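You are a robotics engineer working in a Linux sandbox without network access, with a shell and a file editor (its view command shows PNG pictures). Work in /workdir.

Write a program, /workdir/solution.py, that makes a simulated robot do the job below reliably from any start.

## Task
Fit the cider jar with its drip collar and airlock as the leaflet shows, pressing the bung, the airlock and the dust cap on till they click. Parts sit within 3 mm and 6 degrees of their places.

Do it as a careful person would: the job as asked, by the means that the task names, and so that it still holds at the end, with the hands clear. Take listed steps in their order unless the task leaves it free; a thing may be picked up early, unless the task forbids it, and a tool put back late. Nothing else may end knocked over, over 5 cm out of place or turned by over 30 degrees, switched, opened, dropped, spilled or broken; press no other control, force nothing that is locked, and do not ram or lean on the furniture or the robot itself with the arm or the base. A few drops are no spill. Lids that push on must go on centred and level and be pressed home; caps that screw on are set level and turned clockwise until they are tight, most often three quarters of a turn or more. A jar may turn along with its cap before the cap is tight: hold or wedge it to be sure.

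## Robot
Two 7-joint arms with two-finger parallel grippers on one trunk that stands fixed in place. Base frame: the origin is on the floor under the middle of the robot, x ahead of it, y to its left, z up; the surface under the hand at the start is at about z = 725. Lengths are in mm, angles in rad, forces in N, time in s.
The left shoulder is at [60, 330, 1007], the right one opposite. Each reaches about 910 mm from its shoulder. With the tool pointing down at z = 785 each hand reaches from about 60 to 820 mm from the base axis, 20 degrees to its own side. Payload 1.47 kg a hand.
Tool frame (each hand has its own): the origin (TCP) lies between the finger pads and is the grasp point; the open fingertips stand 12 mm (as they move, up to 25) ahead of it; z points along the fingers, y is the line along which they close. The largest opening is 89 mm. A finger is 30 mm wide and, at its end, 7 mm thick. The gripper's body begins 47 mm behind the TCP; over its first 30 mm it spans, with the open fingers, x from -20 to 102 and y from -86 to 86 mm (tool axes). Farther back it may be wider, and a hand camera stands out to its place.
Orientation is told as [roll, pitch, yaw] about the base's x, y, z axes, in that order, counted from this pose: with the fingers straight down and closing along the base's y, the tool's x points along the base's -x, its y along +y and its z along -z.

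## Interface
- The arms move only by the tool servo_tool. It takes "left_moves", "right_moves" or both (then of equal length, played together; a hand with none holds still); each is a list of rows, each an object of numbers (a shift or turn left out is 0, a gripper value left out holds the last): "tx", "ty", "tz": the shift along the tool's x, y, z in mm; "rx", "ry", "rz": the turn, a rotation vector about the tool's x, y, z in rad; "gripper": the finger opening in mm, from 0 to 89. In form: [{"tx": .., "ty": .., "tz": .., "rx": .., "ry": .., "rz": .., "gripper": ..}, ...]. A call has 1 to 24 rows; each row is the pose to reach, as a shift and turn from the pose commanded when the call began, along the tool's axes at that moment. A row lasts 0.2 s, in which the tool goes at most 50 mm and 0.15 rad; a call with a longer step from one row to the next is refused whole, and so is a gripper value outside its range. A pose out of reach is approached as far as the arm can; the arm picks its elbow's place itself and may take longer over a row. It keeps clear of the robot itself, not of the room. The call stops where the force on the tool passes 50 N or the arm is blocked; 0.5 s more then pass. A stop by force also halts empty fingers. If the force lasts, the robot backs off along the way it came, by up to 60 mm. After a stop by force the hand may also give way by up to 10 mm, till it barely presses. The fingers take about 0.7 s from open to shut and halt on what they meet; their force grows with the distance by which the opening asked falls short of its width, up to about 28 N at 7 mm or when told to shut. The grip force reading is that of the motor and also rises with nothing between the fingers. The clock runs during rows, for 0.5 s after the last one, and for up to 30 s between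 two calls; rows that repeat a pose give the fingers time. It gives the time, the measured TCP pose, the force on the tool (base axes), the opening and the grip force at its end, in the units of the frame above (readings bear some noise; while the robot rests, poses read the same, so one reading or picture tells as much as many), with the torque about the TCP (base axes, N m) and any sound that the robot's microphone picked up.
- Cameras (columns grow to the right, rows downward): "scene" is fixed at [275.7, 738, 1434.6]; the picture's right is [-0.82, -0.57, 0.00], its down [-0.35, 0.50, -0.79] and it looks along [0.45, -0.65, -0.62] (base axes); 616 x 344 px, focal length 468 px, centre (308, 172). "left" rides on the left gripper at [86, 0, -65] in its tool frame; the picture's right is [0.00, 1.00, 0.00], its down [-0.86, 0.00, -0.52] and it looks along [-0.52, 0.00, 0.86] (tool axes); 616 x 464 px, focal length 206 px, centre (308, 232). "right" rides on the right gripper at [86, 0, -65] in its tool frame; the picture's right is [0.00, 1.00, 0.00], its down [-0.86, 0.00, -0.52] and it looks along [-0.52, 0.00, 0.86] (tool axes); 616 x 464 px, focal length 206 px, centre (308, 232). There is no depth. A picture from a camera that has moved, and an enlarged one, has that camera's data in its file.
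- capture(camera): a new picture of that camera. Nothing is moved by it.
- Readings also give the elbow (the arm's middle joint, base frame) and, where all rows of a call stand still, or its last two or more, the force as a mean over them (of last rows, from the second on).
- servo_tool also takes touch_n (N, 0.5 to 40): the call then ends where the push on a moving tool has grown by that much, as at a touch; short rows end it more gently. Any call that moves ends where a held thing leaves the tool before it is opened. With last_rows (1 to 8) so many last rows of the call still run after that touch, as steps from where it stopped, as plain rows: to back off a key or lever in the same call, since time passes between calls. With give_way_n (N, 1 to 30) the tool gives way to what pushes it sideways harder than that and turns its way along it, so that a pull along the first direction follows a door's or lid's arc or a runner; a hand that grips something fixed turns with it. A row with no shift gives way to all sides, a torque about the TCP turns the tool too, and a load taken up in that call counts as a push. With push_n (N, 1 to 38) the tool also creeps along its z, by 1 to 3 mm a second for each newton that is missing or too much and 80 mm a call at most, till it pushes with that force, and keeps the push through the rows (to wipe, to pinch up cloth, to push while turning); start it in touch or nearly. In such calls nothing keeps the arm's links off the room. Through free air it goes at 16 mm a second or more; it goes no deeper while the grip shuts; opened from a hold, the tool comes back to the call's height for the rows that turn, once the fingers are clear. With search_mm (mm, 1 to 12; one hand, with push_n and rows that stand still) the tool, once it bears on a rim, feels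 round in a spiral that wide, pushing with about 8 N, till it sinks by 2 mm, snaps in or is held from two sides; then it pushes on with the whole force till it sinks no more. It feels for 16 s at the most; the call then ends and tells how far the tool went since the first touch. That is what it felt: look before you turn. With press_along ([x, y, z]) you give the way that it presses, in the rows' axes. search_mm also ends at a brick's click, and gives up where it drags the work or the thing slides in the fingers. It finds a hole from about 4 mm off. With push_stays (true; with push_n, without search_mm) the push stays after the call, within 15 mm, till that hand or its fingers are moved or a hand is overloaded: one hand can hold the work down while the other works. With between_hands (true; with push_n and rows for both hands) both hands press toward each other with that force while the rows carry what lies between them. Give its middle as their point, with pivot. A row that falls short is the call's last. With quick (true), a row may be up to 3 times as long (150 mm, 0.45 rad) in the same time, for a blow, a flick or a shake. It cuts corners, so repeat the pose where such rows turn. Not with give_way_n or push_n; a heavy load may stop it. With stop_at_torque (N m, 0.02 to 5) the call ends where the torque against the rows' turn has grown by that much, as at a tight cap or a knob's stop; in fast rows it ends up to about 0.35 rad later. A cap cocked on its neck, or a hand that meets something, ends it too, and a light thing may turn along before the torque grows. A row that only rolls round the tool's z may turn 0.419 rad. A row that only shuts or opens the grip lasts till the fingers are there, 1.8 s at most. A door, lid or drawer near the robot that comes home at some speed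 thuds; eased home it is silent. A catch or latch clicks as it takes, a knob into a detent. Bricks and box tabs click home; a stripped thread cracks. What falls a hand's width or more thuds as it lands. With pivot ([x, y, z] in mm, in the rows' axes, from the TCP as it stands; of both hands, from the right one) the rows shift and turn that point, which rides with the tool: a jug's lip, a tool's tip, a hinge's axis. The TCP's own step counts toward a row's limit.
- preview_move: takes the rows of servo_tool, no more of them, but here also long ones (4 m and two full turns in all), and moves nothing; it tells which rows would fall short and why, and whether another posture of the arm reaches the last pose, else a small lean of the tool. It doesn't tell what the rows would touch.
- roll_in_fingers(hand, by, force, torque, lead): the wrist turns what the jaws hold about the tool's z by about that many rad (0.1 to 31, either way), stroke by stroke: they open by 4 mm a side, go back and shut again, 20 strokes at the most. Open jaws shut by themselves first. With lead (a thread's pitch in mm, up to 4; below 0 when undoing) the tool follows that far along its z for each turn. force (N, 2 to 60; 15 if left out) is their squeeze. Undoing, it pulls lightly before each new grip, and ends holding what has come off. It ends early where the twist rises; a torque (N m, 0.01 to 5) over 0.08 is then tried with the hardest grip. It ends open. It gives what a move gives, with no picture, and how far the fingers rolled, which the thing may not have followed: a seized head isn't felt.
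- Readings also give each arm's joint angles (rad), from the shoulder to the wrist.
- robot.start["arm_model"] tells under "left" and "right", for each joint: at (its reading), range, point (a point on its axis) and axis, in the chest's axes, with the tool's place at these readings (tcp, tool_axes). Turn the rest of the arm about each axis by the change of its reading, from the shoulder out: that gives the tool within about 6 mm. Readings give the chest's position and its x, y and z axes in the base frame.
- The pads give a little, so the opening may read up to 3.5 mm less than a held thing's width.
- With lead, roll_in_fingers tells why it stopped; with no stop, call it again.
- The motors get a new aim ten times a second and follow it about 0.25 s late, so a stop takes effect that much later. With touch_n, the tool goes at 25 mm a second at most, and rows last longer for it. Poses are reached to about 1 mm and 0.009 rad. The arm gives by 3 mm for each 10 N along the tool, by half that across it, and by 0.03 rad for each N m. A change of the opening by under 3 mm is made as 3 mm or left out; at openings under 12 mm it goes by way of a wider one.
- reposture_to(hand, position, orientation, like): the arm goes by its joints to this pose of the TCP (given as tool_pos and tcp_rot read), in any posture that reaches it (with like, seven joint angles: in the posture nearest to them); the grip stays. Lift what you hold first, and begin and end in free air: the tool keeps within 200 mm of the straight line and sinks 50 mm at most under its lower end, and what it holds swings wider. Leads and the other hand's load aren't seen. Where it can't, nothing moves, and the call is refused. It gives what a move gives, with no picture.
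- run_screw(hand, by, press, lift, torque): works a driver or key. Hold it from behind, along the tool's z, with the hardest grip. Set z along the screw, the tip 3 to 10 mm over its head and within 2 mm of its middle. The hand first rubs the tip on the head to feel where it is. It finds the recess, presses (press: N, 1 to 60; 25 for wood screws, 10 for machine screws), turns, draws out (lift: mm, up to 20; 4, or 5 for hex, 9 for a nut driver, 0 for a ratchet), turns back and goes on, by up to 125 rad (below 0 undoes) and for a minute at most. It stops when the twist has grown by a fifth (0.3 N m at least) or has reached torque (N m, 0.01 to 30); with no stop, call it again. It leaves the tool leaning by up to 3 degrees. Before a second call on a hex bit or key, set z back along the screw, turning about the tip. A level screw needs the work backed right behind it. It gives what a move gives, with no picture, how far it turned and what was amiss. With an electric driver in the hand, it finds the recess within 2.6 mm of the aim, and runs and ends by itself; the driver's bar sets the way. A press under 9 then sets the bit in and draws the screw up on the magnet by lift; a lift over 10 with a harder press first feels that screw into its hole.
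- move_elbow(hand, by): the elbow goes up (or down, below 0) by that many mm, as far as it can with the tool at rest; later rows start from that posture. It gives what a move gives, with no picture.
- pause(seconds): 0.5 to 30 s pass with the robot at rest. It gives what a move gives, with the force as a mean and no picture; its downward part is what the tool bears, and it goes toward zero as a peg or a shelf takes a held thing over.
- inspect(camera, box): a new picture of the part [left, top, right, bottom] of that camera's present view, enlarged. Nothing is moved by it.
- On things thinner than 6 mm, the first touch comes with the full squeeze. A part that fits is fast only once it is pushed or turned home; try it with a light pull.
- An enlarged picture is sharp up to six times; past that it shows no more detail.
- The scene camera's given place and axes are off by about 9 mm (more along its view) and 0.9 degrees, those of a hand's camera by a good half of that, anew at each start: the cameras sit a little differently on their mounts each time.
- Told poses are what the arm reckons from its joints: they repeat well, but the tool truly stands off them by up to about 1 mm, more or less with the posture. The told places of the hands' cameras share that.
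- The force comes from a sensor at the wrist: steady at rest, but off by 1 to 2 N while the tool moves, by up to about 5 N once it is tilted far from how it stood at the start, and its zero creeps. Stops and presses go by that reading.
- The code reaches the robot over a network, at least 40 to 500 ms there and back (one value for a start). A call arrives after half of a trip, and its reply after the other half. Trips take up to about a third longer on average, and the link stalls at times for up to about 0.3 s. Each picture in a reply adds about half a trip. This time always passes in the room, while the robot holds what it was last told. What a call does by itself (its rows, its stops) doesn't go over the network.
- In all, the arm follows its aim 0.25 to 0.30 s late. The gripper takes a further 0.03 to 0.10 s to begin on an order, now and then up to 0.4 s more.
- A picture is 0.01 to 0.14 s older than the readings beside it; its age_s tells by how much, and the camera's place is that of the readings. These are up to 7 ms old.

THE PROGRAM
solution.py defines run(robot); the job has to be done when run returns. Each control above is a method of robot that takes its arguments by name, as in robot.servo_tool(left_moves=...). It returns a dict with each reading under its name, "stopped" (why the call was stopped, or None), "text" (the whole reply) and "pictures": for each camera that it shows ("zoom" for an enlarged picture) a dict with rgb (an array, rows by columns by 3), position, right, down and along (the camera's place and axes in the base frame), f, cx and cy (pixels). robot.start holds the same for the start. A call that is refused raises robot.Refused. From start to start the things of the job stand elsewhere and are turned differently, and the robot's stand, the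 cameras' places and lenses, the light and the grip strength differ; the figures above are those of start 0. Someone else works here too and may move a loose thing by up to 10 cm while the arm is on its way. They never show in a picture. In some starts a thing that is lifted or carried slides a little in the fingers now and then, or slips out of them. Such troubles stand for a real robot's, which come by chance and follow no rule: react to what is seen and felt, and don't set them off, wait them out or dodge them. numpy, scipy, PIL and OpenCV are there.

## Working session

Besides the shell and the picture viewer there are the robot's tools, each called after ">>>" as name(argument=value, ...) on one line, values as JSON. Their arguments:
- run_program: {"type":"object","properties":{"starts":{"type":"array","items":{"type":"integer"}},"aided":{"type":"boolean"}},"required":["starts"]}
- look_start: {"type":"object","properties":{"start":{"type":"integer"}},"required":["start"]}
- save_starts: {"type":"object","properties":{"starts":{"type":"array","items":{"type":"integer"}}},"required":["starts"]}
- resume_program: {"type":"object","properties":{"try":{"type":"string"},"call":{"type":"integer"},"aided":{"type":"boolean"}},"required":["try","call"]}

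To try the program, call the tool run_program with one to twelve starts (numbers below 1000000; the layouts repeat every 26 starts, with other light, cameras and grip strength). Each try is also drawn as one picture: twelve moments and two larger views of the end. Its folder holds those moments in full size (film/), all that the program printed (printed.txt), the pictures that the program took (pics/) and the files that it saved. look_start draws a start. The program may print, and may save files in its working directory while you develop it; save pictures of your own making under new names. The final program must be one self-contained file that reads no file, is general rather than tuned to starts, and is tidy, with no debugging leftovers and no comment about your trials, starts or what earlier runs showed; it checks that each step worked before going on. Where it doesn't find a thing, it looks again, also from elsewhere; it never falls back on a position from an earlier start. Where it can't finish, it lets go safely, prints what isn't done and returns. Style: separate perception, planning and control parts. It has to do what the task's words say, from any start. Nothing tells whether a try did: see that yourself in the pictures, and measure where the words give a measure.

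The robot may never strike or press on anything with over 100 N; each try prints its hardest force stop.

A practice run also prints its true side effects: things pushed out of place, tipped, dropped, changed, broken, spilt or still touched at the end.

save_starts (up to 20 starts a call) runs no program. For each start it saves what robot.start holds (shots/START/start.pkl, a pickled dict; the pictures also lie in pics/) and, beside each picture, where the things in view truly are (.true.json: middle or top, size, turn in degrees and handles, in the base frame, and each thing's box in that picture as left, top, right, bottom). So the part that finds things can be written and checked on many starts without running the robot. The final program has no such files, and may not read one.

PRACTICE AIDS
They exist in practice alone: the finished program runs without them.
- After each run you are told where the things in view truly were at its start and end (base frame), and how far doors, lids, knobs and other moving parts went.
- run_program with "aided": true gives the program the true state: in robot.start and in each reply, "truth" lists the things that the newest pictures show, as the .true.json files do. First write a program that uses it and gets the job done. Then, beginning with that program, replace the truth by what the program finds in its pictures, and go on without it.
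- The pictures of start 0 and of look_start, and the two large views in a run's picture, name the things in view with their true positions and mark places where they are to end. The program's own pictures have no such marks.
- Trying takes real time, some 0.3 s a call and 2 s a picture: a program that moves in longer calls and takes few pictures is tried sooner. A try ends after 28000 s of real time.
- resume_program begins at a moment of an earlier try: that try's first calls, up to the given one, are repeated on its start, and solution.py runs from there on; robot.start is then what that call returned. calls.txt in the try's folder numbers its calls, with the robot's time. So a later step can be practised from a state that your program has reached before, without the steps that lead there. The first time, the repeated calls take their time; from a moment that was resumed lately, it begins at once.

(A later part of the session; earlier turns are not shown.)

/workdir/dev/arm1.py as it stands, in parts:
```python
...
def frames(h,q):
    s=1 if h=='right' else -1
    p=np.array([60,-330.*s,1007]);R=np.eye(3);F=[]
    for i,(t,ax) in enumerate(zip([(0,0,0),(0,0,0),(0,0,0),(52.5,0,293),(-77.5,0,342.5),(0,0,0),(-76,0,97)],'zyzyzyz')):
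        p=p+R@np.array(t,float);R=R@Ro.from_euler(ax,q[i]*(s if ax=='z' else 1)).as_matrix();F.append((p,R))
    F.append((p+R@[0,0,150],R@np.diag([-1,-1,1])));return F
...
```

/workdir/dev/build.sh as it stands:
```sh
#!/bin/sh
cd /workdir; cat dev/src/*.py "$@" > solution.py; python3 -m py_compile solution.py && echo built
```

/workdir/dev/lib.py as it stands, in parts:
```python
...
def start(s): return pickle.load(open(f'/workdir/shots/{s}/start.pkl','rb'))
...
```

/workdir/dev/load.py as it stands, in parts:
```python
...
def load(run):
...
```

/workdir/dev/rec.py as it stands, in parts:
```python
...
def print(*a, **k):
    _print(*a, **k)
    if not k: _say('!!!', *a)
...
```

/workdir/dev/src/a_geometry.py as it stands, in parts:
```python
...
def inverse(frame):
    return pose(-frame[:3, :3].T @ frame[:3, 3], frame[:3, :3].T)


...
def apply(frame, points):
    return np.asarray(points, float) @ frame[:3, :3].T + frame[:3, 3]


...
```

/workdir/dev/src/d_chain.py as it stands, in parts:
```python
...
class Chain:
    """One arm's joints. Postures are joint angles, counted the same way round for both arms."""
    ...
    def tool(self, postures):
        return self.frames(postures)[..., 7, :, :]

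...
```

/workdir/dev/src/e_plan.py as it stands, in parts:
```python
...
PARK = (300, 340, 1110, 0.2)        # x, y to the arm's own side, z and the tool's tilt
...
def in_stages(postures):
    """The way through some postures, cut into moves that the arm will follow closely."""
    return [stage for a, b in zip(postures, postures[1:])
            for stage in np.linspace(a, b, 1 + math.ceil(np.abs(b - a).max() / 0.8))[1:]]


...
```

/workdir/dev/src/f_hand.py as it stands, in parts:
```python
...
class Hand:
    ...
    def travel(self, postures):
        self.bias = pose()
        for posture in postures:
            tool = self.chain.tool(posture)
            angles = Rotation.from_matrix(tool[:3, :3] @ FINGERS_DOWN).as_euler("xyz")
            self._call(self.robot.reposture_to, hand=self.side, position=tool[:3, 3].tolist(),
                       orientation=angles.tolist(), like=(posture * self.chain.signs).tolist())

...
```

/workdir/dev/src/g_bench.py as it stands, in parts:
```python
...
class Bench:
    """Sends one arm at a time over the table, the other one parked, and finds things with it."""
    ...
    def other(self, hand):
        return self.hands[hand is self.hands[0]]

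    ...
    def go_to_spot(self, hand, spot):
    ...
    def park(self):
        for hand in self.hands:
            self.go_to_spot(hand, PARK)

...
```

View /workdir/dev/a.png

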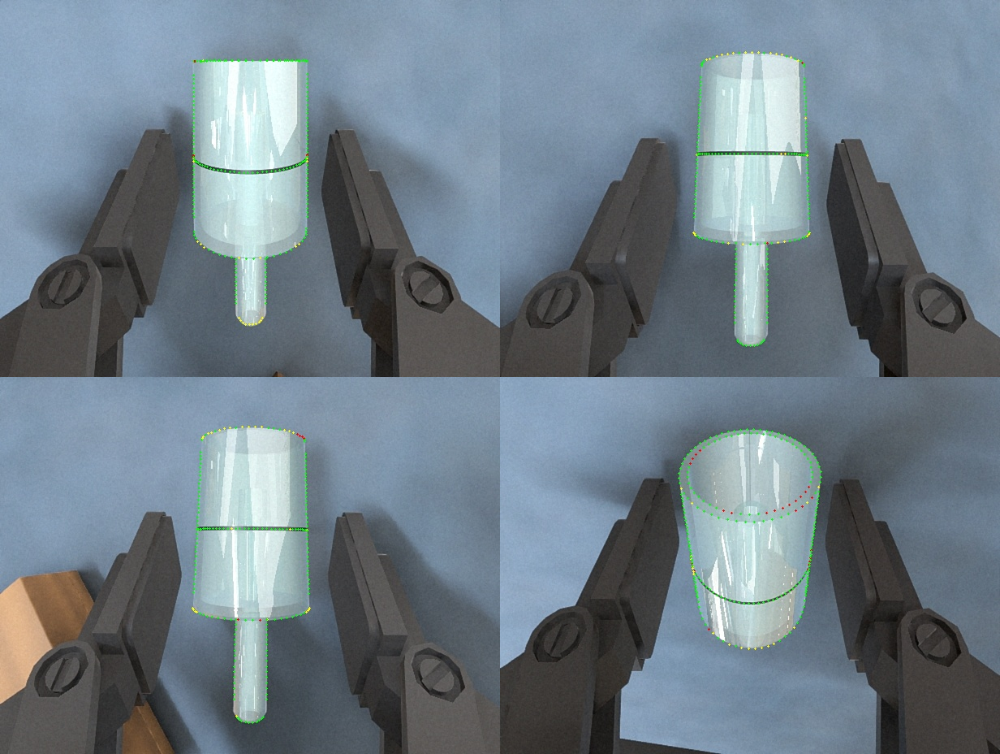

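```bash
cd /workdir; for s in 0 1 2 3 5 7 9 10; do echo == $s; grep -E 'snap|pop|^ *[0-9]+ (lower|press)' runs/029_start$s/trace.txt | cut -c1-40 | tr -s ' ' | tr '\n' ';'; echo; done; for s in 0 2 5 7; do echo == $s; awk '/press dust/{c=1} c' runs/029_start$s/trace.txt | grep -E 'nudge|<<' | tail -9| cut -c1-120; done; cat dev/t14.py; ls runs/029_start0/pics | head -8
```

```text
== 0
 68 lower left t=107 real 166; 95 lower left t=151 real 231;110 << snap ;143 lower right t=226 real 344;160 << snap ;162 << pop ;163 << snap ;192 lower left t=301 real 460;223 lower left t=351 real 537;231 press dust cap t=362 real 557;248 << snap ;
== 1
 69 lower left t=95 real 150; 96 lower left t=135 real 211;128 press bung t=175 real 286;147 << snap ;173 lower left t=234 real 381;187 << snap ;214 lower left t=289 real 470;247 lower left t=342 real 551;252 press dust cap t=348 real 563;273 << snap ;
== 2
 72 lower left t=100 real 162; 97 lower left t=138 real 223;112 << snap ;142 lower left t=200 real 323;153 << snap ;155 << pop ;156 << snap ;182 lower left t=258 real 408;213 lower left t=304 real 481;218 press dust cap t=311 real 492;240 << snap ;
== 3
107 lower left t=169 real 238;133 lower left t=214 real 304;147 << snap ;177 lower left t=285 real 411;186 << snap ;217 lower left t=349 real 511;249 lower left t=403 real 586;254 press dust cap t=410 real 595;274 << snap ;
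== 5
 68 lower left t=107 real 143; 96 lower left t=156 real 215;129 press bung t=203 real 289;148 << snap ;322 lower left t=525 real 717;339 << snap ;367 lower left t=591 real 862;394 lower left t=635 real 962;399 press dust cap t=642 real 977;415 << snap, pop ;
== 7
 64 lower left t=81 real 122; 89 lower left t=118 real 185;105 << snap ;132 lower left t=174 real 276;142 << snap ;143 << pop ;174 lower right t=233 real 366;204 lower left t=277 real 439;209 press dust cap t=283 real 449;225 << snap ;
== 9
 70 lower left t=117 real 144; 96 lower left t=164 real 211;110 << snap ;189 lower left t=323 real 418;199 << snap ;270 lower right t=466 real 613;297 lower right t=515 real 674;302 press dust cap t=522 real 684;319 << snap ;
== 10
 69 lower left t=97 real 133; 97 lower left t=140 real 198;112 << snap ;139 lower left t=195 real 288;148 << snap ;177 lower left t=249 real 371;208 lower left t=297 real 446;216 press dust cap t=306 real 464;233 << snap ;
== 0
242       nudge [ 0.   0.  -1.5] at [659.13 106.14 987.44] F [-0.18  0.02  2.51]
243       nudge [-0.04  0.   -1.5 ] at [659.23 106.04 987.24] F [-0.32  0.24  3.79]
244       nudge [-0.06  0.05 -1.5 ] at [659.43 105.74 987.04] F [-0.6   0.31  4.91]
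245       nudge [-0.12  0.06 -1.5 ] at [658.93 105.94 986.94] F [0.48 0.01 5.6 ]
246       nudge [ 0.1  0.  -1.5] at [659.53 105.74 986.64] F [-1.8   0.74  7.97]
247       nudge [-0.36  0.15 -1.5 ] at [659.13 105.84 986.54] F [-0.07  0.51  9.01]
248     << snap 
248       nudge [-0.01  0.1  -1.5 ] at [658.83 106.34 985.74] F [-0.69  0.38  9.98]
249       nudge [ 0.19 -0.16  8.51] at [659.03 105.84 986.54] F [0.14 0.04 2.09]
== 2
235       nudge [-0.09 -0.07 -1.5 ] at [677.82 128.1  987.01] F [-0.59 -0.46  5.21]
236       nudge [-0.12 -0.09 -1.5 ] at [678.02 128.31 986.81] F [-0.96 -0.72  6.77]
237       nudge [-0.19 -0.14 -1.5 ] at [677.82 128.11 986.72] F [-0.1   0.2   7.64]
238       nudge [-0.02  0.04 -1.5 ] at [677.82 128.11 986.62] F [-0.14  0.22  8.52]
239       nudge [-0.03  0.04 -1.5 ] at [677.62 128.21 986.02] F [-0.58  0.43  9.61]
240     << snap 
240       nudge [-0.12  0.09 -1.5 ] at [677.52 127.91 985.63] F [-1.31 -0.53 10.82]
241       nudge [ 0.74  0.41 11.23] at [677.72 128.   986.4 ] F [-0.11  0.28  2.61]
242       nudge [-0.03  0.08  0.78] at [677.92 127.9  986.7 ] F [0.12 0.37 1.59]
== 5
409       nudge [ 0.   0.  -1.5] at [644.05 189.6  989.61] F [-0.17  0.1   2.16]
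410       nudge [-0.03  0.02 -1.5 ] at [644.24 189.7  989.31] F [-0.42  0.18  4.38]
411       nudge [-0.08  0.04 -1.5 ] at [644.34 189.7  989.11] F [-0.8   0.33  5.55]
412       nudge [-0.16  0.07 -1.5 ] at [644.44 189.7  989.01] F [-1.28  0.48  6.87]
413       nudge [-0.26  0.1  -1.5 ] at [644.04 189.7  989.01] F [-2.14  0.68  9.32]
414       nudge [-0.43  0.14 -1.5 ] at [643.73 189.9  987.91] F [-0.46 -0.02  9.88]
415     << snap, pop 
415       nudge [-0.09 -0.   -1.5 ] at [644.14 189.8  984.51] F [-1.58  0.7   8.38]
416       nudge [ 1.05 -0.15  5.1 ] at [644.05 189.8  985.02] F [-0.03  0.16  1.88]
== 7
220       nudge [ 0.02 -0.   -1.5 ] at [551.4  -25.47 990.97] F [-0.02  0.03  5.01]
221       nudge [-0.    0.01 -1.5 ] at [551.6  -25.77 990.77] F [-0.17  0.22  6.47]
222       nudge [-0.03  0.04 -1.5 ] at [551.3  -25.47 990.57] F [-0.06  0.05  7.61]
223       nudge [-0.01  0.01 -1.5 ] at [551.1  -25.37 990.47] F [ 0.04 -0.06  8.54]
224       nudge [ 0.01 -0.01 -1.5 ] at [551.7  -26.37 989.77] F [-0.58  0.12  9.88]
225     << snap 
225       nudge [-0.12  0.02 -1.5 ] at [551.69 -26.16 989.27] F [-0.56  0.37 11.17]
226       nudge [ 0.63 -0.96  8.  ] at [551.8  -26.17 990.17] F [-0.21  0.1   3.89]
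227       nudge [-0.06  0.03  1.17] at [551.6  -25.77 990.17] F [-0.1   0.04  1.96]
exec(open('/workdir/dev/lib.py').read())
import re
rows=[]
for d in sorted(glob.glob('/workdir/runs/029_start*')):
    L=pickle.load(open(d+'/calls.pkl','rb'));tr=open(d+'/trace.txt').read().split('\n');S0=L[0][2]
    cur=None;segs=[]
    for l in tr:
        m=re.match(r' *(\d+) (lower|press)',l)
        if m: cur=[m.group(2),[]];segs.append(cur)
        m=re.match(r' *(\d+) +nudge \[(.*?)\] at \[(.*?)\] F \[(.*?)\]',l)
        if m: cur[1].append((int(m.group(1)),*[np.array(m.group(k).split(),float) for k in(2,3,4)]))
    for kind,st in segs:
        st=[s for s in st if s[1][2]<-1.4 and s[3][2]>1]
        if len(st)<5: continue
        n,kw,r=L[st[-1][0]];side='left' if 'left_moves' in kw else 'right';C=Chain(S0['arm_model'][side],S0['chest position']);q=np.array(r[side+'_joint angles'])*C.signs
        rad=unit((st[0][2]-C.shoulder)*(1,1,0));tan=np.cross(UP,rad)
        D=np.cumsum([s[1] for s in st],0)-np.array([s[2]-st[0][2] for s in st]);F=np.array([s[3] for s in st])
        rows.append((q,C,D,F,kind))
        if kind=='press':
            print(d[-7:],side,'z',st[0][2][2],'dist %.0f'%np.linalg.norm((st[0][2]-C.shoulder)[:2]),'tool az-rad %.2f'%(bearing(C.tool(q)[:3,2])-bearing(rad)))
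            print('   Fr',F@rad,'\n   Ft',F@tan,'\n   Fz',F[:,2],' z',np.array([s[2][2]-st[0][2][2] for s in st]))
def jac(C,q):
    fr=C.frames(q);ax=fr[np.arange(7),:3,2-np.arange(7)%2];return np.cross(ax,fr[7,:3,3]-fr[:7,:3,3]).T/1000
A=[];b=[]
for q,C,D,F,k in rows:
    J=jac(C,q);F=F-F.mean(0);D=D-D.mean(0)
    for d,f in zip(D,F): A.append(-J*(J.T@f));b.append(d)
from scipy.optimize import nnls
A=np.vstack(A);b=np.concatenate(b);c,res=nnls(A,b);print('compliance mrad/Nm',c,res/len(b)**.5)
for q,C,D,F,k in rows:
    J=jac(C,q);d=J@(c*(J.T@UP));M=J@np.diag(c)@J.T
    rad=unit((C.tool(q)[:3,3]-C.shoulder)*(1,1,0));tan=np.cross(UP,rad)
    e=D+F@M; sl=np.polyfit(F[:,2],-(D+(F*(1,1,0))@M),1)[0]
    print(k,'model r,t,z',np.array([d@rad,d@tan,d[2]]),'meas',np.array([sl@rad,sl@tan,sl[2]]),'lat compl',np.array([rad@M@rad,tan@M@tan]))
000_left.json
000_left.png
000_right.json
000_right.png
000_scene.json
000_scene.png
013_zoom.json
013_zoom.png
```

```bash
cd /workdir; for r in 030_start8 031_start8 032_start5; do echo == $r; cut -c1-200 runs/$r/printed.txt | head -70; done; cat dev/x0.py
```

```text
== 030_start8
 [588.6 130.2 937.8] F [-0.47 -0.37 16.74] Mb [-0.14  0.18 -0.  ] snap 
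 [588.6 130.2 937.8] F [-0.47 -0.37 16.74] Mb [-0.23  0.27 -0.08] snap 
hold [588.7 130.3 937.7] F [ 0.45  0.43 16.35] Mb [-0.17  0.26 -0.1 ]  
hold [588.7 130.3 937.7] F [ 0.46  0.41 16.11] Mb [-0.12  0.22 -0.07]  
hold [588.7 130.3 937.7] F [ 0.5   0.44 16.1 ] Mb [-0.17  0.31 -0.1 ]  
slow [588.8 130.4 937.7] F [ 0.14  0.17 14.82] Mb [ 0.03  0.02 -0.07]  
slow [588.8 130.4 937.7] F [ 0.52  0.49 13.58] Mb [ 0.03  0.   -0.06]  
slow [588.8 130.4 937.7] F [ 0.89  0.79 12.33] Mb [ 0.05 -0.02 -0.06]  
slow [588.8 130.5 937.7] F [ 1.24  1.1  11.06] Mb [ 0.06 -0.04 -0.06]  
slow [588.9 130.5 937.7] F [-0.3  -0.26 10.36] Mb [ 0.11 -0.07 -0.08]  
slow [589.  130.5 937.8] F [-0.25 -0.22  9.32] Mb [ 0.16 -0.15 -0.03]  
slow [588.9 130.5 937.7] F [0.07 0.05 8.12] Mb [ 0.04 -0.04 -0.05]  
slow [588.9 130.5 937.8] F [0.43 0.47 6.91] Mb [ 0.06 -0.07 -0.03]  
slow [589.  131.  933.8] F [2.43 2.42 1.24] Mb [ 0.07 -0.08 -0.02] pop 
   truth [('bung', [599.0, 140.0, 888.0], 1), ('airlock', [599.0, 141.0, 918.0], 1)]
== 031_start8
 [588.6 130.2 937.8] F [-0.47 -0.37 16.74] Mb [-0.23  0.27 -0.08] snap 
grip [588.8 130.3 937.6] F [-0.07  0.05  0.38] Mb [-0.02  0.02 -0.06]  
 [588.8 130.4 937.8] F [-0.13 -0.06  0.18] Mb [ 0.02 -0.03 -0.05]  
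   truth [('bung', [599.0, 141.0, 892.0], 0), ('airlock', [599.0, 141.0, 922.0], 0)]
 [587.1 129.1 948.6] F [-0.11 -0.05  0.13] Mb [ 0.04 -0.04 -0.08]  
 [587.1 129.1 948.4] F [-0.02 -0.01  0.03] Mb [ 0.04 -0.05 -0.03]  
 [591.  124.9 948.7] F [-0.03  0.05  0.12] Mb [-0.01  0.02 -0.01]  
side [591.6 124.4 948.7] F [-0.1   0.04  0.14] Mb [-0.02  0.02 -0.01]  
side [591.6 124.4 948.7] F [-0.13  0.03  0.15] Mb [-0.03  0.03 -0.03]  
side [592.1 123.9 948.7] F [-0.47  0.27  0.13] Mb [-0.06  0.03 -0.02]  
side [592.2 124.  948.6] F [-0.66  0.47  0.14] Mb [-0.07  0.02 -0.02]  
side [592.4 123.9 948.6] F [-1.3   1.28  0.08] Mb [-0.07 -0.04 -0.02]  
side [592.5 123.9 948.6] F [-1.95  1.91  0.07] Mb [-0.15 -0.04 -0.03]  
side [592.7 123.8 948.6] F [-2.35  2.37  0.02] Mb [-0.14 -0.09 -0.04]  
side [592.7 123.8 948.6] F [-2.59  2.56  0.07] Mb [-0.17 -0.1   0.01]  
side [592.7 123.8 948.6] F [-2.58  2.59  0.02] Mb [-0.16 -0.11 -0.05]  
side [592.8 123.4 948.7] F [-3.31  3.25  0.06] Mb [-0.2  -0.15 -0.02]  
side [592.8 123.4 948.7] F [-3.34  3.26  0.03] Mb [-0.18 -0.17 -0.01]  
side [595.8 120.2 948.8] F [-1.22  1.07  1.25] Mb [-0.01 -0.07 -0.01] pop 
   truth [('bung', [599.0, 141.0, 889.0], 7), ('airlock', [602.0, 138.0, 918.0], 7)]
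== 032_start5
 [644.3 189.5 987.5] F [-0.19 -0.16 10.57] Mb [-0.01  0.13  0.01]  
 [644.3 189.5 987.5] F [-0.46 -0.02  9.88] Mb [-0.    0.16  0.  ]  
hold [644.3 189.5 987.5] F [-0.47  0.02  9.98] Mb [-0.01  0.16 -0.01]  
small [644.3 189.6 987.5] F [-0.45  0.04  9.98] Mb [-0.01  0.16 -0.  ]  
small [644.3 189.6 987.5] F [-0.45  0.06  9.98] Mb [-0.01  0.15 -0.  ]  
small [644.  189.9 987.2] F [-0.09  0.17 10.31] Mb [-0.02  0.17  0.01] snap 
hold [644.2 189.9 987.2] F [-2.2   0.98 10.96] Mb [-0.08 -0.   -0.01]  
hold [644.3 189.9 987.2] F [-2.09  0.95 10.89] Mb [-0.08  0.02 -0.02]  
hold [644.3 189.9 987.2] F [-2.    0.92 10.87] Mb [-0.08  0.04 -0.03]  
 [ 644.5  190.4 1004. ] F [ 0.03  0.14 -0.1 ] Mb [ 0.02  0.18 -0.  ]  
   truth [('bung', [665.0, 190.0, 892.0], 0), ('airlock', [665.0, 190.0, 922.0], 0), ('dust cap', [665.0, 190.0, 960.0], 0)]
import numpy as np
from scipy.spatial.transform import Rotation
np.set_printoptions(precision=2,suppress=True,linewidth=190)
FD=np.diag([-1.,1,-1])
class X:
    def __init__(s,robot,side,J,F0=(0,0,0),T0=(0,0,0)):
        s.r=robot;s.s=side;s.last=robot.start;s.J=np.array([*J,892.]);s.F0=np.array(F0,float);s.T0=np.array(T0,float)
    def g(s,k): return np.array(s.last[s.s+'_'+k],float)
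    @property
    def A(s): return Rotation.from_euler('xyz',s.g('tcp_rot')).as_matrix()@FD
    def rep(s,tag='',say=True):
        s.F=np.array(s.last.get(s.s+'_mean force',s.last[s.s+'_contact_force']))-s.F0;s.T=s.g('wrist_torque')-s.T0;s.p=s.g('tool_pos')
        s.M=s.T+np.cross(s.p-s.J,s.F)/1000;s.h=s.last.get('heard') or ''
        if say or s.h: print(tag,s.p,'F',s.F,'Mb',s.M,s.h,s.last.get('stopped') or '')
        return s.h
    def step(s,d=(0,0,0),w=(0,0,0),tag='',say=True,n=1,**kw):
        v=np.r_[np.array(d,float)@s.A,np.array(w,float)@s.A]
        rows=[dict(zip(('tx','ty','tz','rx','ry','rz'),map(float,v*k/n))) for k in [*range(1,n),n,n,n]]
        s.last=s.r.servo_tool(**{s.s+'_moves':rows},**kw);return s.rep(tag,say)
    def grip(s,w): s.last=s.r.servo_tool(**{s.s+'_moves':[{'gripper':w}]});return s.rep('grip')
    def truth(s):
        r=s.r.capture(camera='scene');print('   truth',[(t['name'],t['centre'],t.get('tilt')) for t in r['truth'] if t['name'] in ('bung','airlock','dust cap') and t['centre'][2]>800])
```

```bash
cd /workdir; cat > dev/t17.py <<'E'
import sys,pickle,numpy as np
L=pickle.load(open(sys.argv[1]+'/calls.pkl','rb'));a,b=map(int,sys.argv[2:4]);side=sys.argv[4]
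for i in range(a,b+1):
    n,k,r=L[i];T={t['name']:t for t in r.get('truth',[])}
    print(i,n[:5],r.get(side+'_tool_pos'),r.get(side+'_mean force'),r.get(side+'_wrist_torque'),r.get(side+'_gripper_width'),r.get('heard'),[T[x]['centre'] for x in('bung','airlock','dust cap') if x in T])
E
python3 dev/t17.py runs/029_start0 158 166 right; python3 dev/t17.py runs/029_start2 151 158 left;  python3 dev/t17.py runs/029_start6 150 156 right; python3 dev/t17.py runs/029_start7 140 147 left; python3 dev/t17.py runs/029_start5 408 422 left
```

```text
158 servo [656.5, 90.2, 948.8] [-2.18, -0.8, 13.82] [0.04, -0.25, -0.19] 37.0 None [[676.0, 97.0, 892.0], [676.0, 97.0, 923.0], [521.0, -38.0, 732.0]]
159 servo [656.3, 90.1, 948.6] [-1.99, -0.04, 15.32] [0.07, -0.3, -0.21] 37.0 None [[676.0, 97.0, 892.0], [676.0, 97.0, 922.0], [521.0, -38.0, 732.0]]
160 servo [656.5, 90.4, 947.9] [-1.37, 0.65, 16.2] [-0.04, -0.21, -0.2] 37.0 snap [[676.0, 97.0, 892.0], [676.0, 97.0, 922.0], [521.0, -38.0, 732.0]]
161 servo [657.0, 90.6, 948.3] [3.01, 3.46, 1.18] [0.09, -0.34, -0.19] 37.0 None [[676.0, 97.0, 892.0], [676.0, 97.0, 922.0], [521.0, -38.0, 732.0]]
162 servo [657.1, 91.3, 947.8] [-0.16, 0.99, -0.73] [-0.06, -0.11, -0.22] 37.0 pop [[676.0, 97.0, 891.0], [676.0, 97.0, 921.0], [521.0, -38.0, 732.0]]
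163 servo [657.1, 91.4, 947.9] [-0.96, 0.31, -0.29] [-0.02, -0.07, -0.21] 50.8 snap [[676.0, 97.0, 890.0], [676.0, 97.0, 920.0], [521.0, -38.0, 732.0]]
164 servo [657.4, 90.8, 1003.4] [-1.37, 0.5, 0.04] [-0.03, -0.05, -0.19] 50.8 None [[676.0, 97.0, 890.0], [676.0, 97.0, 920.0], [521.0, -38.0, 732.0]]
165 inspe None None None None None [[676.0, 97.0, 890.0], [676.0, 97.0, 920.0], [521.0, -38.0, 732.0]]
166 repos [736.2, 124.0, 1018.5] None [-0.02, -0.17, -0.26] 50.8 None [[676.0, 97.0, 890.0], [676.0, 97.0, 920.0], [521.0, -38.0, 732.0]]
151 servo [680.7, 140.0, 937.5] [-1.35, 0.38, 15.25] [0.05, 0.1, -0.02] 36.8 None [[694.0, 135.0, 892.0], [693.0, 135.0, 922.0], [824.0, 186.0, 732.0]]
152 servo [680.6, 140.0, 937.3] [-1.71, 0.55, 16.55] [0.04, 0.07, -0.03] 36.8 None [[694.0, 135.0, 892.0], [693.0, 135.0, 922.0], [824.0, 186.0, 732.0]]
153 servo [681.4, 140.2, 936.6] [-0.2, 0.4, 17.33] [0.01, 0.12, -0.05] 36.8 snap [[694.0, 135.0, 892.0], [693.0, 135.0, 922.0], [824.0, 186.0, 732.0]]
154 servo [681.8, 139.9, 936.6] [3.59, -1.18, 2.32] [-0.01, -0.09, -0.04] 36.8 None [[694.0, 135.0, 892.0], [694.0, 135.0, 922.0], [824.0, 186.0, 732.0]]
155 servo [682.0, 139.7, 935.8] [1.69, -0.6, -0.39] [0.06, 0.11, -0.03] 36.8 pop [[694.0, 135.0, 891.0], [694.0, 135.0, 921.0], [824.0, 186.0, 732.0]]
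156 servo [682.2, 139.7, 937.0] [0.6, -0.03, 0.23] [0.07, 0.13, -0.04] 51.2 snap [[694.0, 135.0, 891.0], [694.0, 135.0, 921.0], [824.0, 186.0, 732.0]]
157 servo [682.3, 139.9, 991.1] [0.46, -0.34, 0.66] [0.08, 0.17, -0.03] 51.2 None [[694.0, 135.0, 891.0], [694.0, 135.0, 921.0], [824.0, 186.0, 732.0]]
158 inspe None None None None None [[694.0, 135.0, 891.0], [694.0, 135.0, 921.0], [824.0, 186.0, 732.0]]
150 servo [494.7, 197.7, 937.9] [-1.34, -1.03, 13.95] [0.03, 0.02, -0.01] 36.8 None [[503.0, 208.0, 892.0], [502.0, 208.0, 923.0], [781.0, -90.0, 732.0]]
151 servo [494.5, 197.5, 937.6] [-1.54, -1.47, 16.13] [0.07, -0.02, -0.02] 36.8 None [[503.0, 208.0, 892.0], [502.0, 208.0, 922.0], [781.0, -90.0, 732.0]]
152 servo [494.7, 197.9, 937.1] [-0.91, -0.94, 17.12] [-0.16, 0.26, 0.04] 36.8 snap [[502.0, 208.0, 892.0], [502.0, 208.0, 922.0], [781.0, -90.0, 732.0]]
153 servo [495.1, 198.5, 936.2] [0.49, 0.86, -0.1] [0.0, 0.01, -0.04] 36.8 pop [[502.0, 208.0, 891.0], [503.0, 208.0, 921.0], [781.0, -90.0, 732.0]]
154 servo [495.1, 198.5, 936.4] [-0.13, 0.21, -0.08] [-0.01, 0.02, -0.06] 51.2 snap [[502.0, 208.0, 890.0], [502.0, 208.0, 920.0], [781.0, -90.0, 732.0]]
155 servo [494.9, 198.6, 991.1] [-0.17, -0.02, 0.06] [0.01, 0.0, 0.0] 51.2 None [[502.0, 208.0, 890.0], [502.0, 208.0, 920.0], [781.0, -90.0, 732.0]]
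156 inspe None None None None None [[502.0, 208.0, 890.0], [502.0, 208.0, 920.0], [781.0, -90.0, 732.0]]
140 servo [556.2, -28.7, 937.7] [-1.54, 0.34, 14.51] [-0.05, -0.05, 0.05] 36.8 None [[569.0, -33.0, 892.0], [569.0, -33.0, 923.0], [835.0, -21.0, 732.0]]
141 servo [556.0, -28.9, 937.6] [-1.95, 0.6, 16.01] [-0.04, -0.04, 0.04] 36.8 None [[569.0, -33.0, 892.0], [569.0, -33.0, 922.0], [835.0, -21.0, 732.0]]
142 servo [556.2, -28.7, 936.8] [-1.3, 1.3, 18.07] [-0.04, -0.14, 0.1] 36.8 snap [[569.0, -33.0, 892.0], [569.0, -33.0, 922.0], [835.0, -21.0, 732.0]]
143 servo [557.1, -29.2, 934.0] [1.28, -1.0, 1.59] [-0.11, -0.13, 0.06] 36.8 pop [[569.0, -33.0, 889.0], [569.0, -33.0, 919.0], [835.0, -21.0, 732.0]]
144 servo [557.3, -29.3, 938.4] [0.61, -0.67, -2.66] [-0.03, -0.03, 0.04] 36.8 None [[569.0, -33.0, 893.0], [569.0, -33.0, 923.0], [835.0, -21.0, 732.0]]
145 servo [557.2, -29.0, 936.0] [-0.49, -0.08, 0.24] [-0.03, 0.0, 0.06] 51.1 None [[569.0, -33.0, 893.0], [569.0, -33.0, 923.0], [835.0, -21.0, 732.0]]
146 servo [557.2, -29.2, 991.4] [-0.14, -0.19, -0.14] [-0.02, 0.02, 0.05] 51.1 None [[569.0, -33.0, 893.0], [569.0, -33.0, 923.0], [835.0, -21.0, 732.0]]
147 inspe None None None None None [[569.0, -33.0, 893.0], [569.0, -33.0, 923.0], [835.0, -21.0, 732.0]]
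408 servo [644.5, 189.6, 989.2] None [0.03, 0.1, 0.02] 0.0 None [[665.0, 190.0, 892.0], [665.0, 190.0, 922.0], [665.0, 190.0, 961.0]]
409 servo [644.4, 189.6, 988.9] [0.1, -0.04, 2.85] [0.02, 0.07, 0.03] 0.0 None [[665.0, 190.0, 892.0], [665.0, 190.0, 922.0], [665.0, 190.0, 961.0]]
410 servo [644.6, 189.7, 988.6] [-0.15, 0.04, 5.07] [0.02, 0.04, 0.04] 0.0 None [[665.0, 190.0, 892.0], [665.0, 190.0, 922.0], [665.0, 190.0, 961.0]]
411 servo [644.7, 189.7, 988.4] [-0.53, 0.19, 6.24] [0.01, 0.01, 0.04] 0.0 None [[665.0, 190.0, 892.0], [665.0, 190.0, 922.0], [665.0, 190.0, 961.0]]
412 servo [644.8, 189.7, 988.3] [-1.01, 0.34, 7.56] [0.01, 0.02, 0.04] 0.0 None [[665.0, 190.0, 892.0], [665.0, 190.0, 922.0], [666.0, 190.0, 961.0]]
413 servo [644.4, 189.7, 988.3] [-1.87, 0.54, 10.01] [0.0, -0.02, 0.04] 0.0 None [[665.0, 190.0, 892.0], [665.0, 190.0, 922.0], [666.0, 190.0, 961.0]]
414 servo [644.1, 189.9, 987.2] [-0.19, -0.16, 10.57] [-0.02, -0.07, 0.01] 0.0 None [[665.0, 190.0, 892.0], [665.0, 190.0, 922.0], [665.0, 190.0, 960.0]]
415 servo [644.5, 189.8, 983.8] [-1.31, 0.56, 9.07] [0.0, 0.06, -0.04] 0.0 snap, pop [[665.0, 190.0, 888.0], [665.0, 190.0, 918.0], [665.0, 190.0, 956.0]]
416 servo [644.4, 189.8, 984.3] [0.24, 0.02, 2.57] [0.01, 0.05, 0.02] 0.0 None [[665.0, 190.0, 888.0], [665.0, 190.0, 918.0], [665.0, 190.0, 956.0]]
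417 servo [644.0, 189.7, 1028.7] [0.07, -0.11, 0.64] [0.03, 0.11, 0.04] 0.0 None [[665.0, 190.0, 888.0], [665.0, 190.0, 918.0], [665.0, 190.0, 956.0]]
418 servo [644.1, 189.7, 1028.6] [0.0, -0.14, 0.62] [0.04, 0.12, 0.04] 70.0 None [[665.0, 190.0, 888.0], [665.0, 190.0, 918.0], [665.0, 190.0, 956.0]]
419 inspe None None None None None [[665.0, 190.0, 888.0], [665.0, 190.0, 918.0], [665.0, 190.0, 956.0]]
420 repos [612.2, 255.1, 1068.7] None [0.04, 0.15, 0.05] 70.4 None [[665.0, 190.0, 888.0], [665.0, 190.0, 918.0], [665.0, 190.0, 956.0]]
421 repos [490.7, 313.1, 1097.6] None [0.02, 0.08, 0.04] 70.4 None [[665.0, 190.0, 888.0], [665.0, 190.0, 918.0], [665.0, 190.0, 956.0]]
422 repos [300.3, 340.5, 1110.1] None [-0.03, 0.06, 0.02] 70.0 None [[665.0, 190.0, 888.0], [665.0, 190.0, 918.0], [665.0, 190.0, 956.0]]
```

```bash
cd /workdir; for r in 030_start8 031_start8 032_start5; do echo == $r; sed -n '/^def run/,$p' runs/$r/solution.py; done; python3 dev/t14.py 2>&1 | tail -32 | cut -c1-170
```

```text
== 030_start8
def run(robot):
    x=X(robot,'right',(599,141),(-0.28,-0.59,-1.11))
    x.rep();x.T0=x.g('wrist_torque')-np.array([-0.07,0.12,-0.08]);x.rep()
    for k in range(3): x.step(tag='hold')
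    for k in range(12):
        if x.step((.087,.12,1.13),tag='slow'): break
    x.truth()
== 031_start8
def run(robot):
    x=X(robot,'right',(599,141),(-0.28,-0.59,-1.11),(0.09,-0.09,0.08))
    x.rep();x.grip(51);x.step();x.truth();x.step((0,0,25));x.step();x.F0=x.F0+x.F;x.T0=x.T0+x.T
    y=x.A[:,1]
    x.step(y*5.5)
    for k in range(24):
        if x.step(y*.5,tag='side') or np.linalg.norm(x.F)>9: break
    x.truth()
== 032_start5
def run(robot):
    x=X(robot,'left',(665,190),(0,0,0),(0,0,0));x.rep();x.F0=x.F-(-0.46,-0.02,9.88);x.T0=x.T;x.rep()
    x.step(tag='hold')
    for k in range(8):
        if x.step((-.05,0,-.4),tag='small'): break
    for k in range(3): x.step(tag='hold')
    x.step((1,0,25));x.truth()
lower model r,t,z [0.13 0.02 1.14] meas [0.   0.01 0.97] lat compl [0.02 0.14]
press model r,t,z [ 0.14 -0.    0.95] meas [ 0.06 -0.03  0.98] lat compl [0.06 0.11]
lower model r,t,z [0.23 0.01 0.82] meas [ 0.2  -0.02  0.84] lat compl [0.12 0.09]
press model r,t,z [0.2  0.01 0.82] meas [ 0.16 -0.01  0.82] lat compl [0.1  0.09]
lower model r,t,z [ 0.14 -0.07  0.62] meas [ 0.07  0.01 -0.11] lat compl [0.07 0.11]
press model r,t,z [0.12 0.   1.38] meas [ 0.08 -0.    1.17] lat compl [0.04 0.16]
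lower model r,t,z [0.22 0.   0.79] meas [ 0.24 -0.01  0.85] lat compl [0.12 0.09]
lower model r,t,z [0.12 0.06 0.57] meas [ 0.07 -0.01  0.61] lat compl [0.06 0.1 ]
press model r,t,z [0.13 0.01 0.76] meas [ 0.04 -0.    0.98] lat compl [0.07 0.09]
lower model r,t,z [0.21 0.02 0.54] meas [ 0.19 -0.01  0.67] lat compl [0.14 0.06]
lower model r,t,z [0.22 0.01 0.98] meas [ 0.19 -0.    0.92] lat compl [0.08 0.12]
lower model r,t,z [0.17 0.01 0.92] meas [ 0.08 -0.01  0.84] lat compl [0.06 0.11]
press model r,t,z [ 0.13 -0.01  1.35] meas [ 0.11 -0.01  1.24] lat compl [0.04 0.16]
lower model r,t,z [0.22 0.01 0.79] meas [ 0.22 -0.02  0.81] lat compl [0.11 0.09]
lower model r,t,z [0.17 0.02 0.72] meas [0.1  0.01 0.67] lat compl [0.09 0.08]
press model r,t,z [ 0.13 -0.01  1.18] meas [ 0.   -0.03  1.04] lat compl [0.05 0.14]
lower model r,t,z [0.24 0.02 0.75] meas [ 0.24 -0.02  0.84] lat compl [0.14 0.08]
press model r,t,z [0.2  0.01 0.72] meas [ 0.14 -0.    0.75] lat compl [0.11 0.08]
lower model r,t,z [0.23 0.01 0.87] meas [ 0.22 -0.01  0.87] lat compl [0.11 0.1 ]
press model r,t,z [0.2  0.   0.87] meas [ 0.16 -0.04  0.85] lat compl [0.09 0.1 ]
lower model r,t,z [ 0.2  -0.02  0.84] meas [ 0.13 -0.02  0.93] lat compl [0.1 0.1]
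press model r,t,z [0.14 0.   0.85] meas [0.11 0.   0.77] lat compl [0.07 0.1 ]
lower model r,t,z [0.21 0.01 0.53] meas [ 0.19 -0.01  0.68] lat compl [0.14 0.06]
lower model r,t,z [ 0.17 -0.02  1.02] meas [ 0.12 -0.01  0.87] lat compl [0.05 0.13]
lower model r,t,z [ 0.25 -0.01  0.94] meas [ 0.22 -0.03  0.98] lat compl [0.12 0.1 ]
lower model r,t,z [ 0.15 -0.05  0.75] meas [0.11 0.01 0.73] lat compl [0.06 0.11]
press model r,t,z [0.13 0.   0.87] meas [ 0.11 -0.06  0.84] lat compl [0.07 0.1 ]
lower model r,t,z [0.23 0.02 0.79] meas [ 0.2  -0.01  0.84] lat compl [0.13 0.09]
lower model r,t,z [ 0.17 -0.02  1.08] meas [0.09 0.03 0.94] lat compl [0.05 0.13]
lower model r,t,z [0.23 0.01 0.73] meas [ 0.21 -0.01  0.82] lat compl [0.13 0.08]
lower model r,t,z [ 0.16 -0.    0.63] meas [0.13 0.01 0.7 ] lat compl [0.09 0.07]
press model r,t,z [0.13 0.01 0.9 ] meas [ 0.11 -0.01  1.  ] lat compl [0.07 0.1 ]
```

```bash
cd /workdir; cat dev/t15.py; grep -vE 'nudge' runs/029_start5/trace.txt | awk '$1>=152 && $1<=310' | cut -c1-170; python3 - <<'E'
import pickle
L=pickle.load(open('/workdir/runs/029_start5/calls.pkl','rb'));last=None
for i,(n,k,r) in enumerate(L):
    T={t['name']:t for t in r.get('truth',[])}
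    c=T.get('cider jar',{}).get('centre')
    if c and c!=last: print(i,n,r.get('time_s'),c,r.get('left_tool_pos'),r.get('left_contact_force'),r.get('left_joint angles'));last=c
E
```

```text
exec(open('/workdir/dev/lib.py').read())
d=glob.glob('/workdir/runs/'+sys.argv[1])[0];L=pickle.load(open(d+'/calls.pkl','rb'));S0=L[0][2];side=sys.argv[2];C=Chain(S0['arm_model'][side],S0['chest position'])
J=bodies({t['name']:t for t in S0['truth']})[JAR]
for i in range(int(sys.argv[3]),int(sys.argv[4])+1):
    n,kw,r=L[i]
    for t in r.get('truth',[]):
        if t['name']=='cider jar': J=standing(JAR,np.array(t['centre'],float))
    if side+'_joint angles' not in r: continue
    q=np.array(r[side+'_joint angles'])*C.signs;c,rad=C.spheres(q);hc,hr=hand_spheres([r[side+'_gripper_width']]);hc=apply(C.tool(q),hc)
    st=[seated(s,J) for s in (JAR,COLLAR,BUNG)];dist=lambda p:np.min([b.distance(p) for b in st],0)
    print(i,n[:5],q,np.array(r[side+'_contact_force']),J.foot[:2],'\n    arm',(dist(c)-rad).round()[3:],'hand',(dist(hc)-hr)[:10].round(),(dist(hc)-hr)[10:].min().round())
152     recognise_on_jar bung [656.97 172.25 892.88] [-0.01  0.    1.  ] sup 0.79 n 148 ev 50  ERR [-0.03 -1.75  0.88] 0.5s
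152 find_on_table airlock t=235 real 329
154     recognise_part airlock [797.89 -53.33 742.35] [-0.44  0.9   0.  ] sup 0.78 n 294 ev 97  ERR [-0.11 -2.33 -0.65] 2.0s
154 fetch airlock t=238 real 335
157       grip right 51.0 -> 51.3 0.0
160 pick right  t=252 real 349
161     refit_resting airlock [787.99 -42.99 742.11] [-0.42  0.91 -0.  ] sup 0.01 n 283 ev -126  ERR [-62.01 -36.99  -1.89] 0.2s
161 !!! airlock: it is not where it was
161 back_off t=252 real 350
162 look_round t=254 real 352
179       grip right 70.0 -> 70.4 0.1
193     recognise_jar cider jar [657.93 172.25 807.5 ] [0. 0. 1.] sup 0.75 n 579 ev 174  ERR [ 0.93 -1.75  0.5 ] 4.5s
193 find_on_table airlock t=301 real 416
196     recognise_part airlock [849.96  -8.82 742.73] [-0.37  0.93  0.  ] sup 0.79 n 297 ev 100  ERR [-0.04 -2.82 -1.27] 2.4s
196 fetch airlock t=309 real 428
197       grip left 51.0 -> 50.8 0.0
199 pick left  t=318 real 435
200     refit_resting airlock [849.36  -7.6  743.02] [-0.37  0.93  0.  ] sup 0.80 n 257 ev 91  ERR [-0.64 -1.6  -0.98] 0.4s
202     refit_resting airlock [849.39  -7.53 743.32] [-0.37  0.93  0.  ] sup 0.81 n 160 ev 58  ERR [-0.61 -1.53 -0.68] 0.2s
203     <<  stopped in row 5 (left hand): the force on the tool changed 
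203 !!! airlock: the fingers met something on the way to it
203 back_off t=325 real 447
204 look_round t=327 real 449
209       grip left 70.0 -> 70.0 0.1
235     recognise_jar cider jar [663.14 181.72 807.5 ] [0. 0. 1.] sup 0.58 n 579 ev 73  ERR [-0.86 -2.28  0.5 ] 8.9s
235 find_on_table airlock t=374 real 519
238     recognise_part airlock [849.73  -8.9  741.97] [-0.37  0.93  0.  ] sup 0.79 n 297 ev 101  ERR [-0.27 -2.9  -2.03] 2.3s
238 fetch airlock t=383 real 530
238 !!! airlock: no arm can take it where it lies
238 back_off t=383 real 531
238 look_round t=383 real 531
266     recognise_jar cider jar [663.72 181.58 807.5 ] [0. 0. 1.] sup 0.53 n 579 ev 47  ERR [-0.28 -2.42  0.5 ] 3.9s
266 find_on_table airlock t=426 real 587
269     recognise_part airlock [849.85  -8.71 742.26] [-0.37  0.93  0.  ] sup 0.78 n 297 ev 98  ERR [-0.15 -2.71 -1.74] 2.7s
269 fetch airlock t=435 real 597
269 !!! airlock: no arm can take it where it lies
269 back_off t=435 real 598
269 look_round t=435 real 598
297     recognise_jar cider jar [663.55 182.36 807.5 ] [0. 0. 1.] sup 0.64 n 579 ev 110  ERR [-0.45 -1.64  0.5 ] 5.6s
297 find_on_table airlock t=480 real 653
300     recognise_part airlock [849.65  -9.03 742.85] [-0.37  0.93  0.  ] sup 0.78 n 297 ev 99  ERR [-0.35 -3.03 -1.15] 2.7s
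300 fetch airlock t=489 real 663
301       grip left 51.0 -> 50.8 0.0
303 pick left  t=497 real 670
304     refit_resting airlock [849.39  -7.97 743.34] [-0.37  0.93  0.  ] sup 0.81 n 258 ev 92  ERR [-0.61 -1.97 -0.66] 0.2s
306     refit_resting airlock [849.57  -7.61 743.67] [-0.37  0.93  0.  ] sup 0.83 n 138 ev 53  ERR [-0.43 -1.61 -0.33] 0.2s
308       grip left 28.0 -> 36.7 22.2
310     fit_in_hand airlock [824.3  -12.86 801.17] [-0.38  0.92  0.01] sup 0.79 n 233 ev 80 shift [-0.49 -0.62 -0.87] turn 0.4 ERR [-0.7  -0.86  0.17] 0.2s
310 deliver left t=507 real 688
0 start 0.0 [657.0, 174.0, 807.0] [314.0, 639.9, 1076.0] [0.0, 0.0, 0.0] [-0.89, -0.265, 0.007, 2.004, 0.0, 1.403, 2.253]
201 servo_tool 322.4 [660.0, 176.0, 807.0] [831.6, 4.6, 777.1] [0.3, -0.2, 0.1] [0.538, 1.333, -0.365, 0.759, 0.848, 0.513, 1.772]
203 servo_tool 324.8 [664.0, 184.0, 807.0] [830.9, 12.9, 761.3] [0.1, 0.7, 2.6] [0.527, 1.353, -0.36, 0.759, 0.846, 0.508, 1.765]
305 servo_tool 501.4 [666.0, 186.0, 807.0] [833.1, 6.9, 771.9] [0.3, 0.3, 0.2] [0.461, 1.323, -0.18, 0.764, 0.599, 0.466, 1.852]
307 servo_tool 503.6 [665.0, 188.0, 807.0] [831.0, 12.1, 766.1] [0.4, 0.2, 0.7] [0.464, 1.312, -0.187, 0.799, 0.602, 0.449, 1.859]
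308 servo_tool 504.9 [666.0, 189.0, 807.0] [831.4, 12.6, 765.4] [0.2, 0.3, 1.1] [0.461, 1.318, -0.183, 0.789, 0.602, 0.457, 1.855]
309 servo_tool 507.3 [665.0, 190.0, 807.0] [806.9, 7.4, 823.5] [0.3, 0.3, 0.0] [0.524, 1.075, -0.206, 1.072, 0.614, 0.433, 1.852]
```

```bash
cd /workdir; python3 dev/t15.py 029_start5 left 199 204;python3 dev/t15.py 029_start5 left 303 309; ls runs/029_start5/film; cat dev/arm1.py | head -40; python3 - <<'E'
exec(open('/workdir/dev/lib.py').read())
L=pickle.load(open('/workdir/runs/029_start5/calls.pkl','rb'));S0=L[0][2];C=Chain(S0['arm_model']['left'],S0['chest position'])
for i,J in ((201,(660,176)),(203,(664,184)),(305,(666,186)),(307,(665,188))):
    q=np.array(L[i][2]['left_joint angles'])*C.signs;F=C.frames(q)
    print(i,'elbow',F[3,:3,3],'wrist',F[4,:3,3],'j7',F[6,:3,3])
    for name,p in (('bungtop',(*J,909)),('shoulder',(*J,850))):
        print('   ',name,'in link4',apply(inverse(F[4]),p),'in link3',apply(inverse(F[3]),p))
E
```

```text
199 repos [-0.63  1.11  0.4   1.03 -0.87  0.5  -1.74] [0.4 0.1 0.3] [657. 174.] 
    arm [78. 80. 76. 72. 59. 64. 62. 75. 63.] hand [58. 74. 82. 52. 76. 81. 40. 74. 82. 24.] 100.0
201 servo [-0.54  1.33  0.36  0.76 -0.85  0.51 -1.77] [ 0.3 -0.2  0.1] [660. 176.] 
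    arm [78. 80. 62. 36. 21. 29. 44. 54. 51.] hand [56. 76. 78. 47. 78. 83. 52. 75. 81. 36.] 100.0
203 servo [-0.53  1.35  0.36  0.76 -0.85  0.51 -1.76] [0.1 0.7 2.6] [664. 184.] 
    arm [78. 77. 56. 33. 21. 24. 36. 46. 43.] hand [59. 73. 79. 40. 76. 85. 46. 74. 81. 31.] 100.0
204 servo [-0.58  1.2   0.36  0.95 -0.86  0.48 -1.73] [ 0.6 -0.1  0.1] [664. 184.] 
    arm [78. 80. 76. 61. 42. 49. 59. 59. 55.] hand [58. 75. 79. 41. 74. 81. 38. 78. 83. 24.] 100.0
303 repos [-0.53  1.07  0.2   1.07 -0.62  0.43 -1.84] [-0.1 -0.1  0.2] [664. 184.] 
    arm [78. 80. 76. 74. 61. 67. 66. 79. 63.] hand [58. 74. 82. 52. 76. 81. 38. 74. 82. 24.] 100.0
305 servo [-0.46  1.32  0.18  0.76 -0.6   0.47 -1.85] [0.3 0.3 0.2] [666. 186.] 
    arm [78. 80. 60. 34. 24. 30. 46. 53. 51.] hand [57. 75. 78. 47. 78. 84. 50. 74. 81. 36.] 100.0
307 servo [-0.46  1.31  0.19  0.8  -0.6   0.45 -1.86] [0.4 0.2 0.7] [665. 188.] 
    arm [78. 80. 59. 32. 22. 27. 42. 52. 48.] hand [58. 74. 78. 43. 77. 85. 47. 74. 81. 32.] 100.0
308 servo [-0.46  1.32  0.18  0.79 -0.6   0.46 -1.85] [0.2 0.3 1.1] [666. 189.] 
    arm [78. 80. 58. 33. 23. 28. 42. 52. 48.] hand [58. 74. 78. 43. 77. 85. 47. 74. 81. 32.] 100.0
309 servo [-0.52  1.07  0.21  1.07 -0.61  0.43 -1.85] [0.3 0.3 0. ] [665. 190.] 
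    arm [78. 80. 76. 74. 61. 70. 68. 76. 60.] hand [57. 73. 80. 50. 76. 82. 36. 74. 82. 23.] 100.0
00_0s.png
01_22s.png
02_61s.png
03_86s.png
04_126s.png
05_161s.png
06_223s.png
07_278s.png
08_388s.png
09_480s.png
10_631s.png
11_679s.png
import pickle,cv2,numpy as np,sys
sys.path.insert(0,'dev');from mont import mont
from scipy.spatial.transform import Rotation as Ro
D=pickle.load(open('runs/005_start22/data.pkl','rb'))['pics']
def frames(h,q):
    s=1 if h=='right' else -1
    p=np.array([60,-330.*s,1007]);R=np.eye(3);F=[]
    for i,(t,ax) in enumerate(zip([(0,0,0),(0,0,0),(0,0,0),(52.5,0,293),(-77.5,0,342.5),(0,0,0),(-76,0,97)],'zyzyzyz')):
        p=p+R@np.array(t,float);R=R@Ro.from_euler(ax,q[i]*(s if ax=='z' else 1)).as_matrix();F.append((p,R))
    F.append((p+R@[0,0,150],R@np.diag([-1,-1,1])));return F
S=[(2,(0,0,z),55) for z in(0,100,200)]+[(3,(0,0,0),70),(3,(-77,0,90),55),(4,(0,0,-170),50),(4,(0,0,-90),50),(4,(0,0,0),50),(5,(-76,0,0),50),(5,(-76,0,70),42),(7,(0,0,-110),42),(7,(0,0,-70),30),(7,(86,0,-75),18),(7,(0,0,0),5)]
ims=[]
for d in D:
    if d['tag']!='arm':continue
    im=cv2.resize(d['rgb'][:,:,::-1],None,fx=2,fy=2);F=frames('right',d['state']['right_joint angles']);print(F[7][0].round(1),d['state']['right_tool_pos'])
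    A=np.array([d['right'],d['down'],d['along']])
    for k,c,r in S:
        Y=A@(F[k][0]+F[k][1]@np.array(c,float)-d['position'])
        if Y[2]>50: cv2.circle(im,(int(2*(d['cx']+d['f']*Y[0]/Y[2])),int(2*(d['cy']+d['f']*Y[1]/Y[2]))),int(2*r*d['f']/Y[2]),(0,0,255),1)
    ims.append(im[:688,500:] if d['cam']=='scene' else im[0:688,200:932])
mont(ims,4,'dev/b.png',0.65)
201 elbow [ 323.85  194.36 1028.16] wrist [642.49  78.83 936.32] j7 [756.85  56.91 895.98]
    bungtop in link4 [-17.46 100.81   5.33] in link3 [-13.45  79.78 347.83]
    shoulder in link4 [ 29.93 123.59  32.11] in link3 [ 34.98  59.31 374.61]
203 elbow [ 325.54  196.86 1022.14] wrist [643.42  85.04 923.35] j7 [757.4   64.67 881.18]
    bungtop in link4 [-30.2   97.48   2.91] in link3 [-24.55  87.23 345.41]
    shoulder in link4 [ 16.74 119.87  30.76] in link3 [ 23.34  66.94 373.26]
305 elbow [ 329.72  206.52 1028.59] wrist [644.53  86.34 929.77] j7 [758.22  58.74 891.07]
    bungtop in link4 [-17.83 102.5    0.5 ] in link3 [-34.43  94.71 343.  ]
    shoulder in link4 [ 29.77 122.6   28.98] in link3 [ 16.21  84.47 371.48]
307 elbow [ 329.27  206.16 1031.92] wrist [642.75  89.08 925.46] j7 [756.62  63.27 886.06]
    bungtop in link4 [-21.36 100.48   0.55] in link3 [-38.21  94.91 343.05]
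    shoulder in link4 [ 25.77 120.    30.19] in link3 [ 11.7   84.31 372.69]
```

```bash
cd /workdir; cat > dev/arm2.py <<'E'
import pickle
def run(robot):
    b=Bench(robot);b.park();out=[]
    for hand in b.hands:
        o=b.other(hand)
        b.go_to_spot(o,PARK)
        for q in ((-0.3*hand.chain.outward,0.35,0,1.3,0,1.0,0),(-0.3*hand.chain.outward,0.35,0,1.3,1.2,1.0,0),(-0.3*hand.chain.outward,0.35,0,1.3,-1.2,1.0,0),(-0.3*hand.chain.outward,0.35,0,1.3,-2.2,1.0,0)):
            q=np.array(q,float);print(hand.chain.tool(q)[:3,3])
            try: hand.travel(in_stages([hand.posture,q]))
            except Setback as e: print(e);continue
            F=hand.chain.frames(hand.posture);p=robot.start['pictures']['scene'];A=np.array([p['right'],p['down'],p['along']]);Y=A@(F[4,:3,3]-p['position'])
            u,v=p['cx']+p['f']*Y[0]/Y[2],p['cy']+p['f']*Y[1]/Y[2];h=min(171,260*p['f']/Y[2]);u=np.clip(u,1.3*h,616-1.3*h);v=np.clip(v,h,344-h)
            r=robot.inspect(camera='scene',box=[int(u-1.3*h),int(v-h),int(u+1.3*h),int(v+h)])
            out.append((hand.side,hand.posture,F,r['pictures']['zoom']))
        b.go_to_spot(hand,PARK)
    pickle.dump(out,open('arm.pkl','wb'))
E
dev/build.sh dev/arm2.py
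```

```text
built
```

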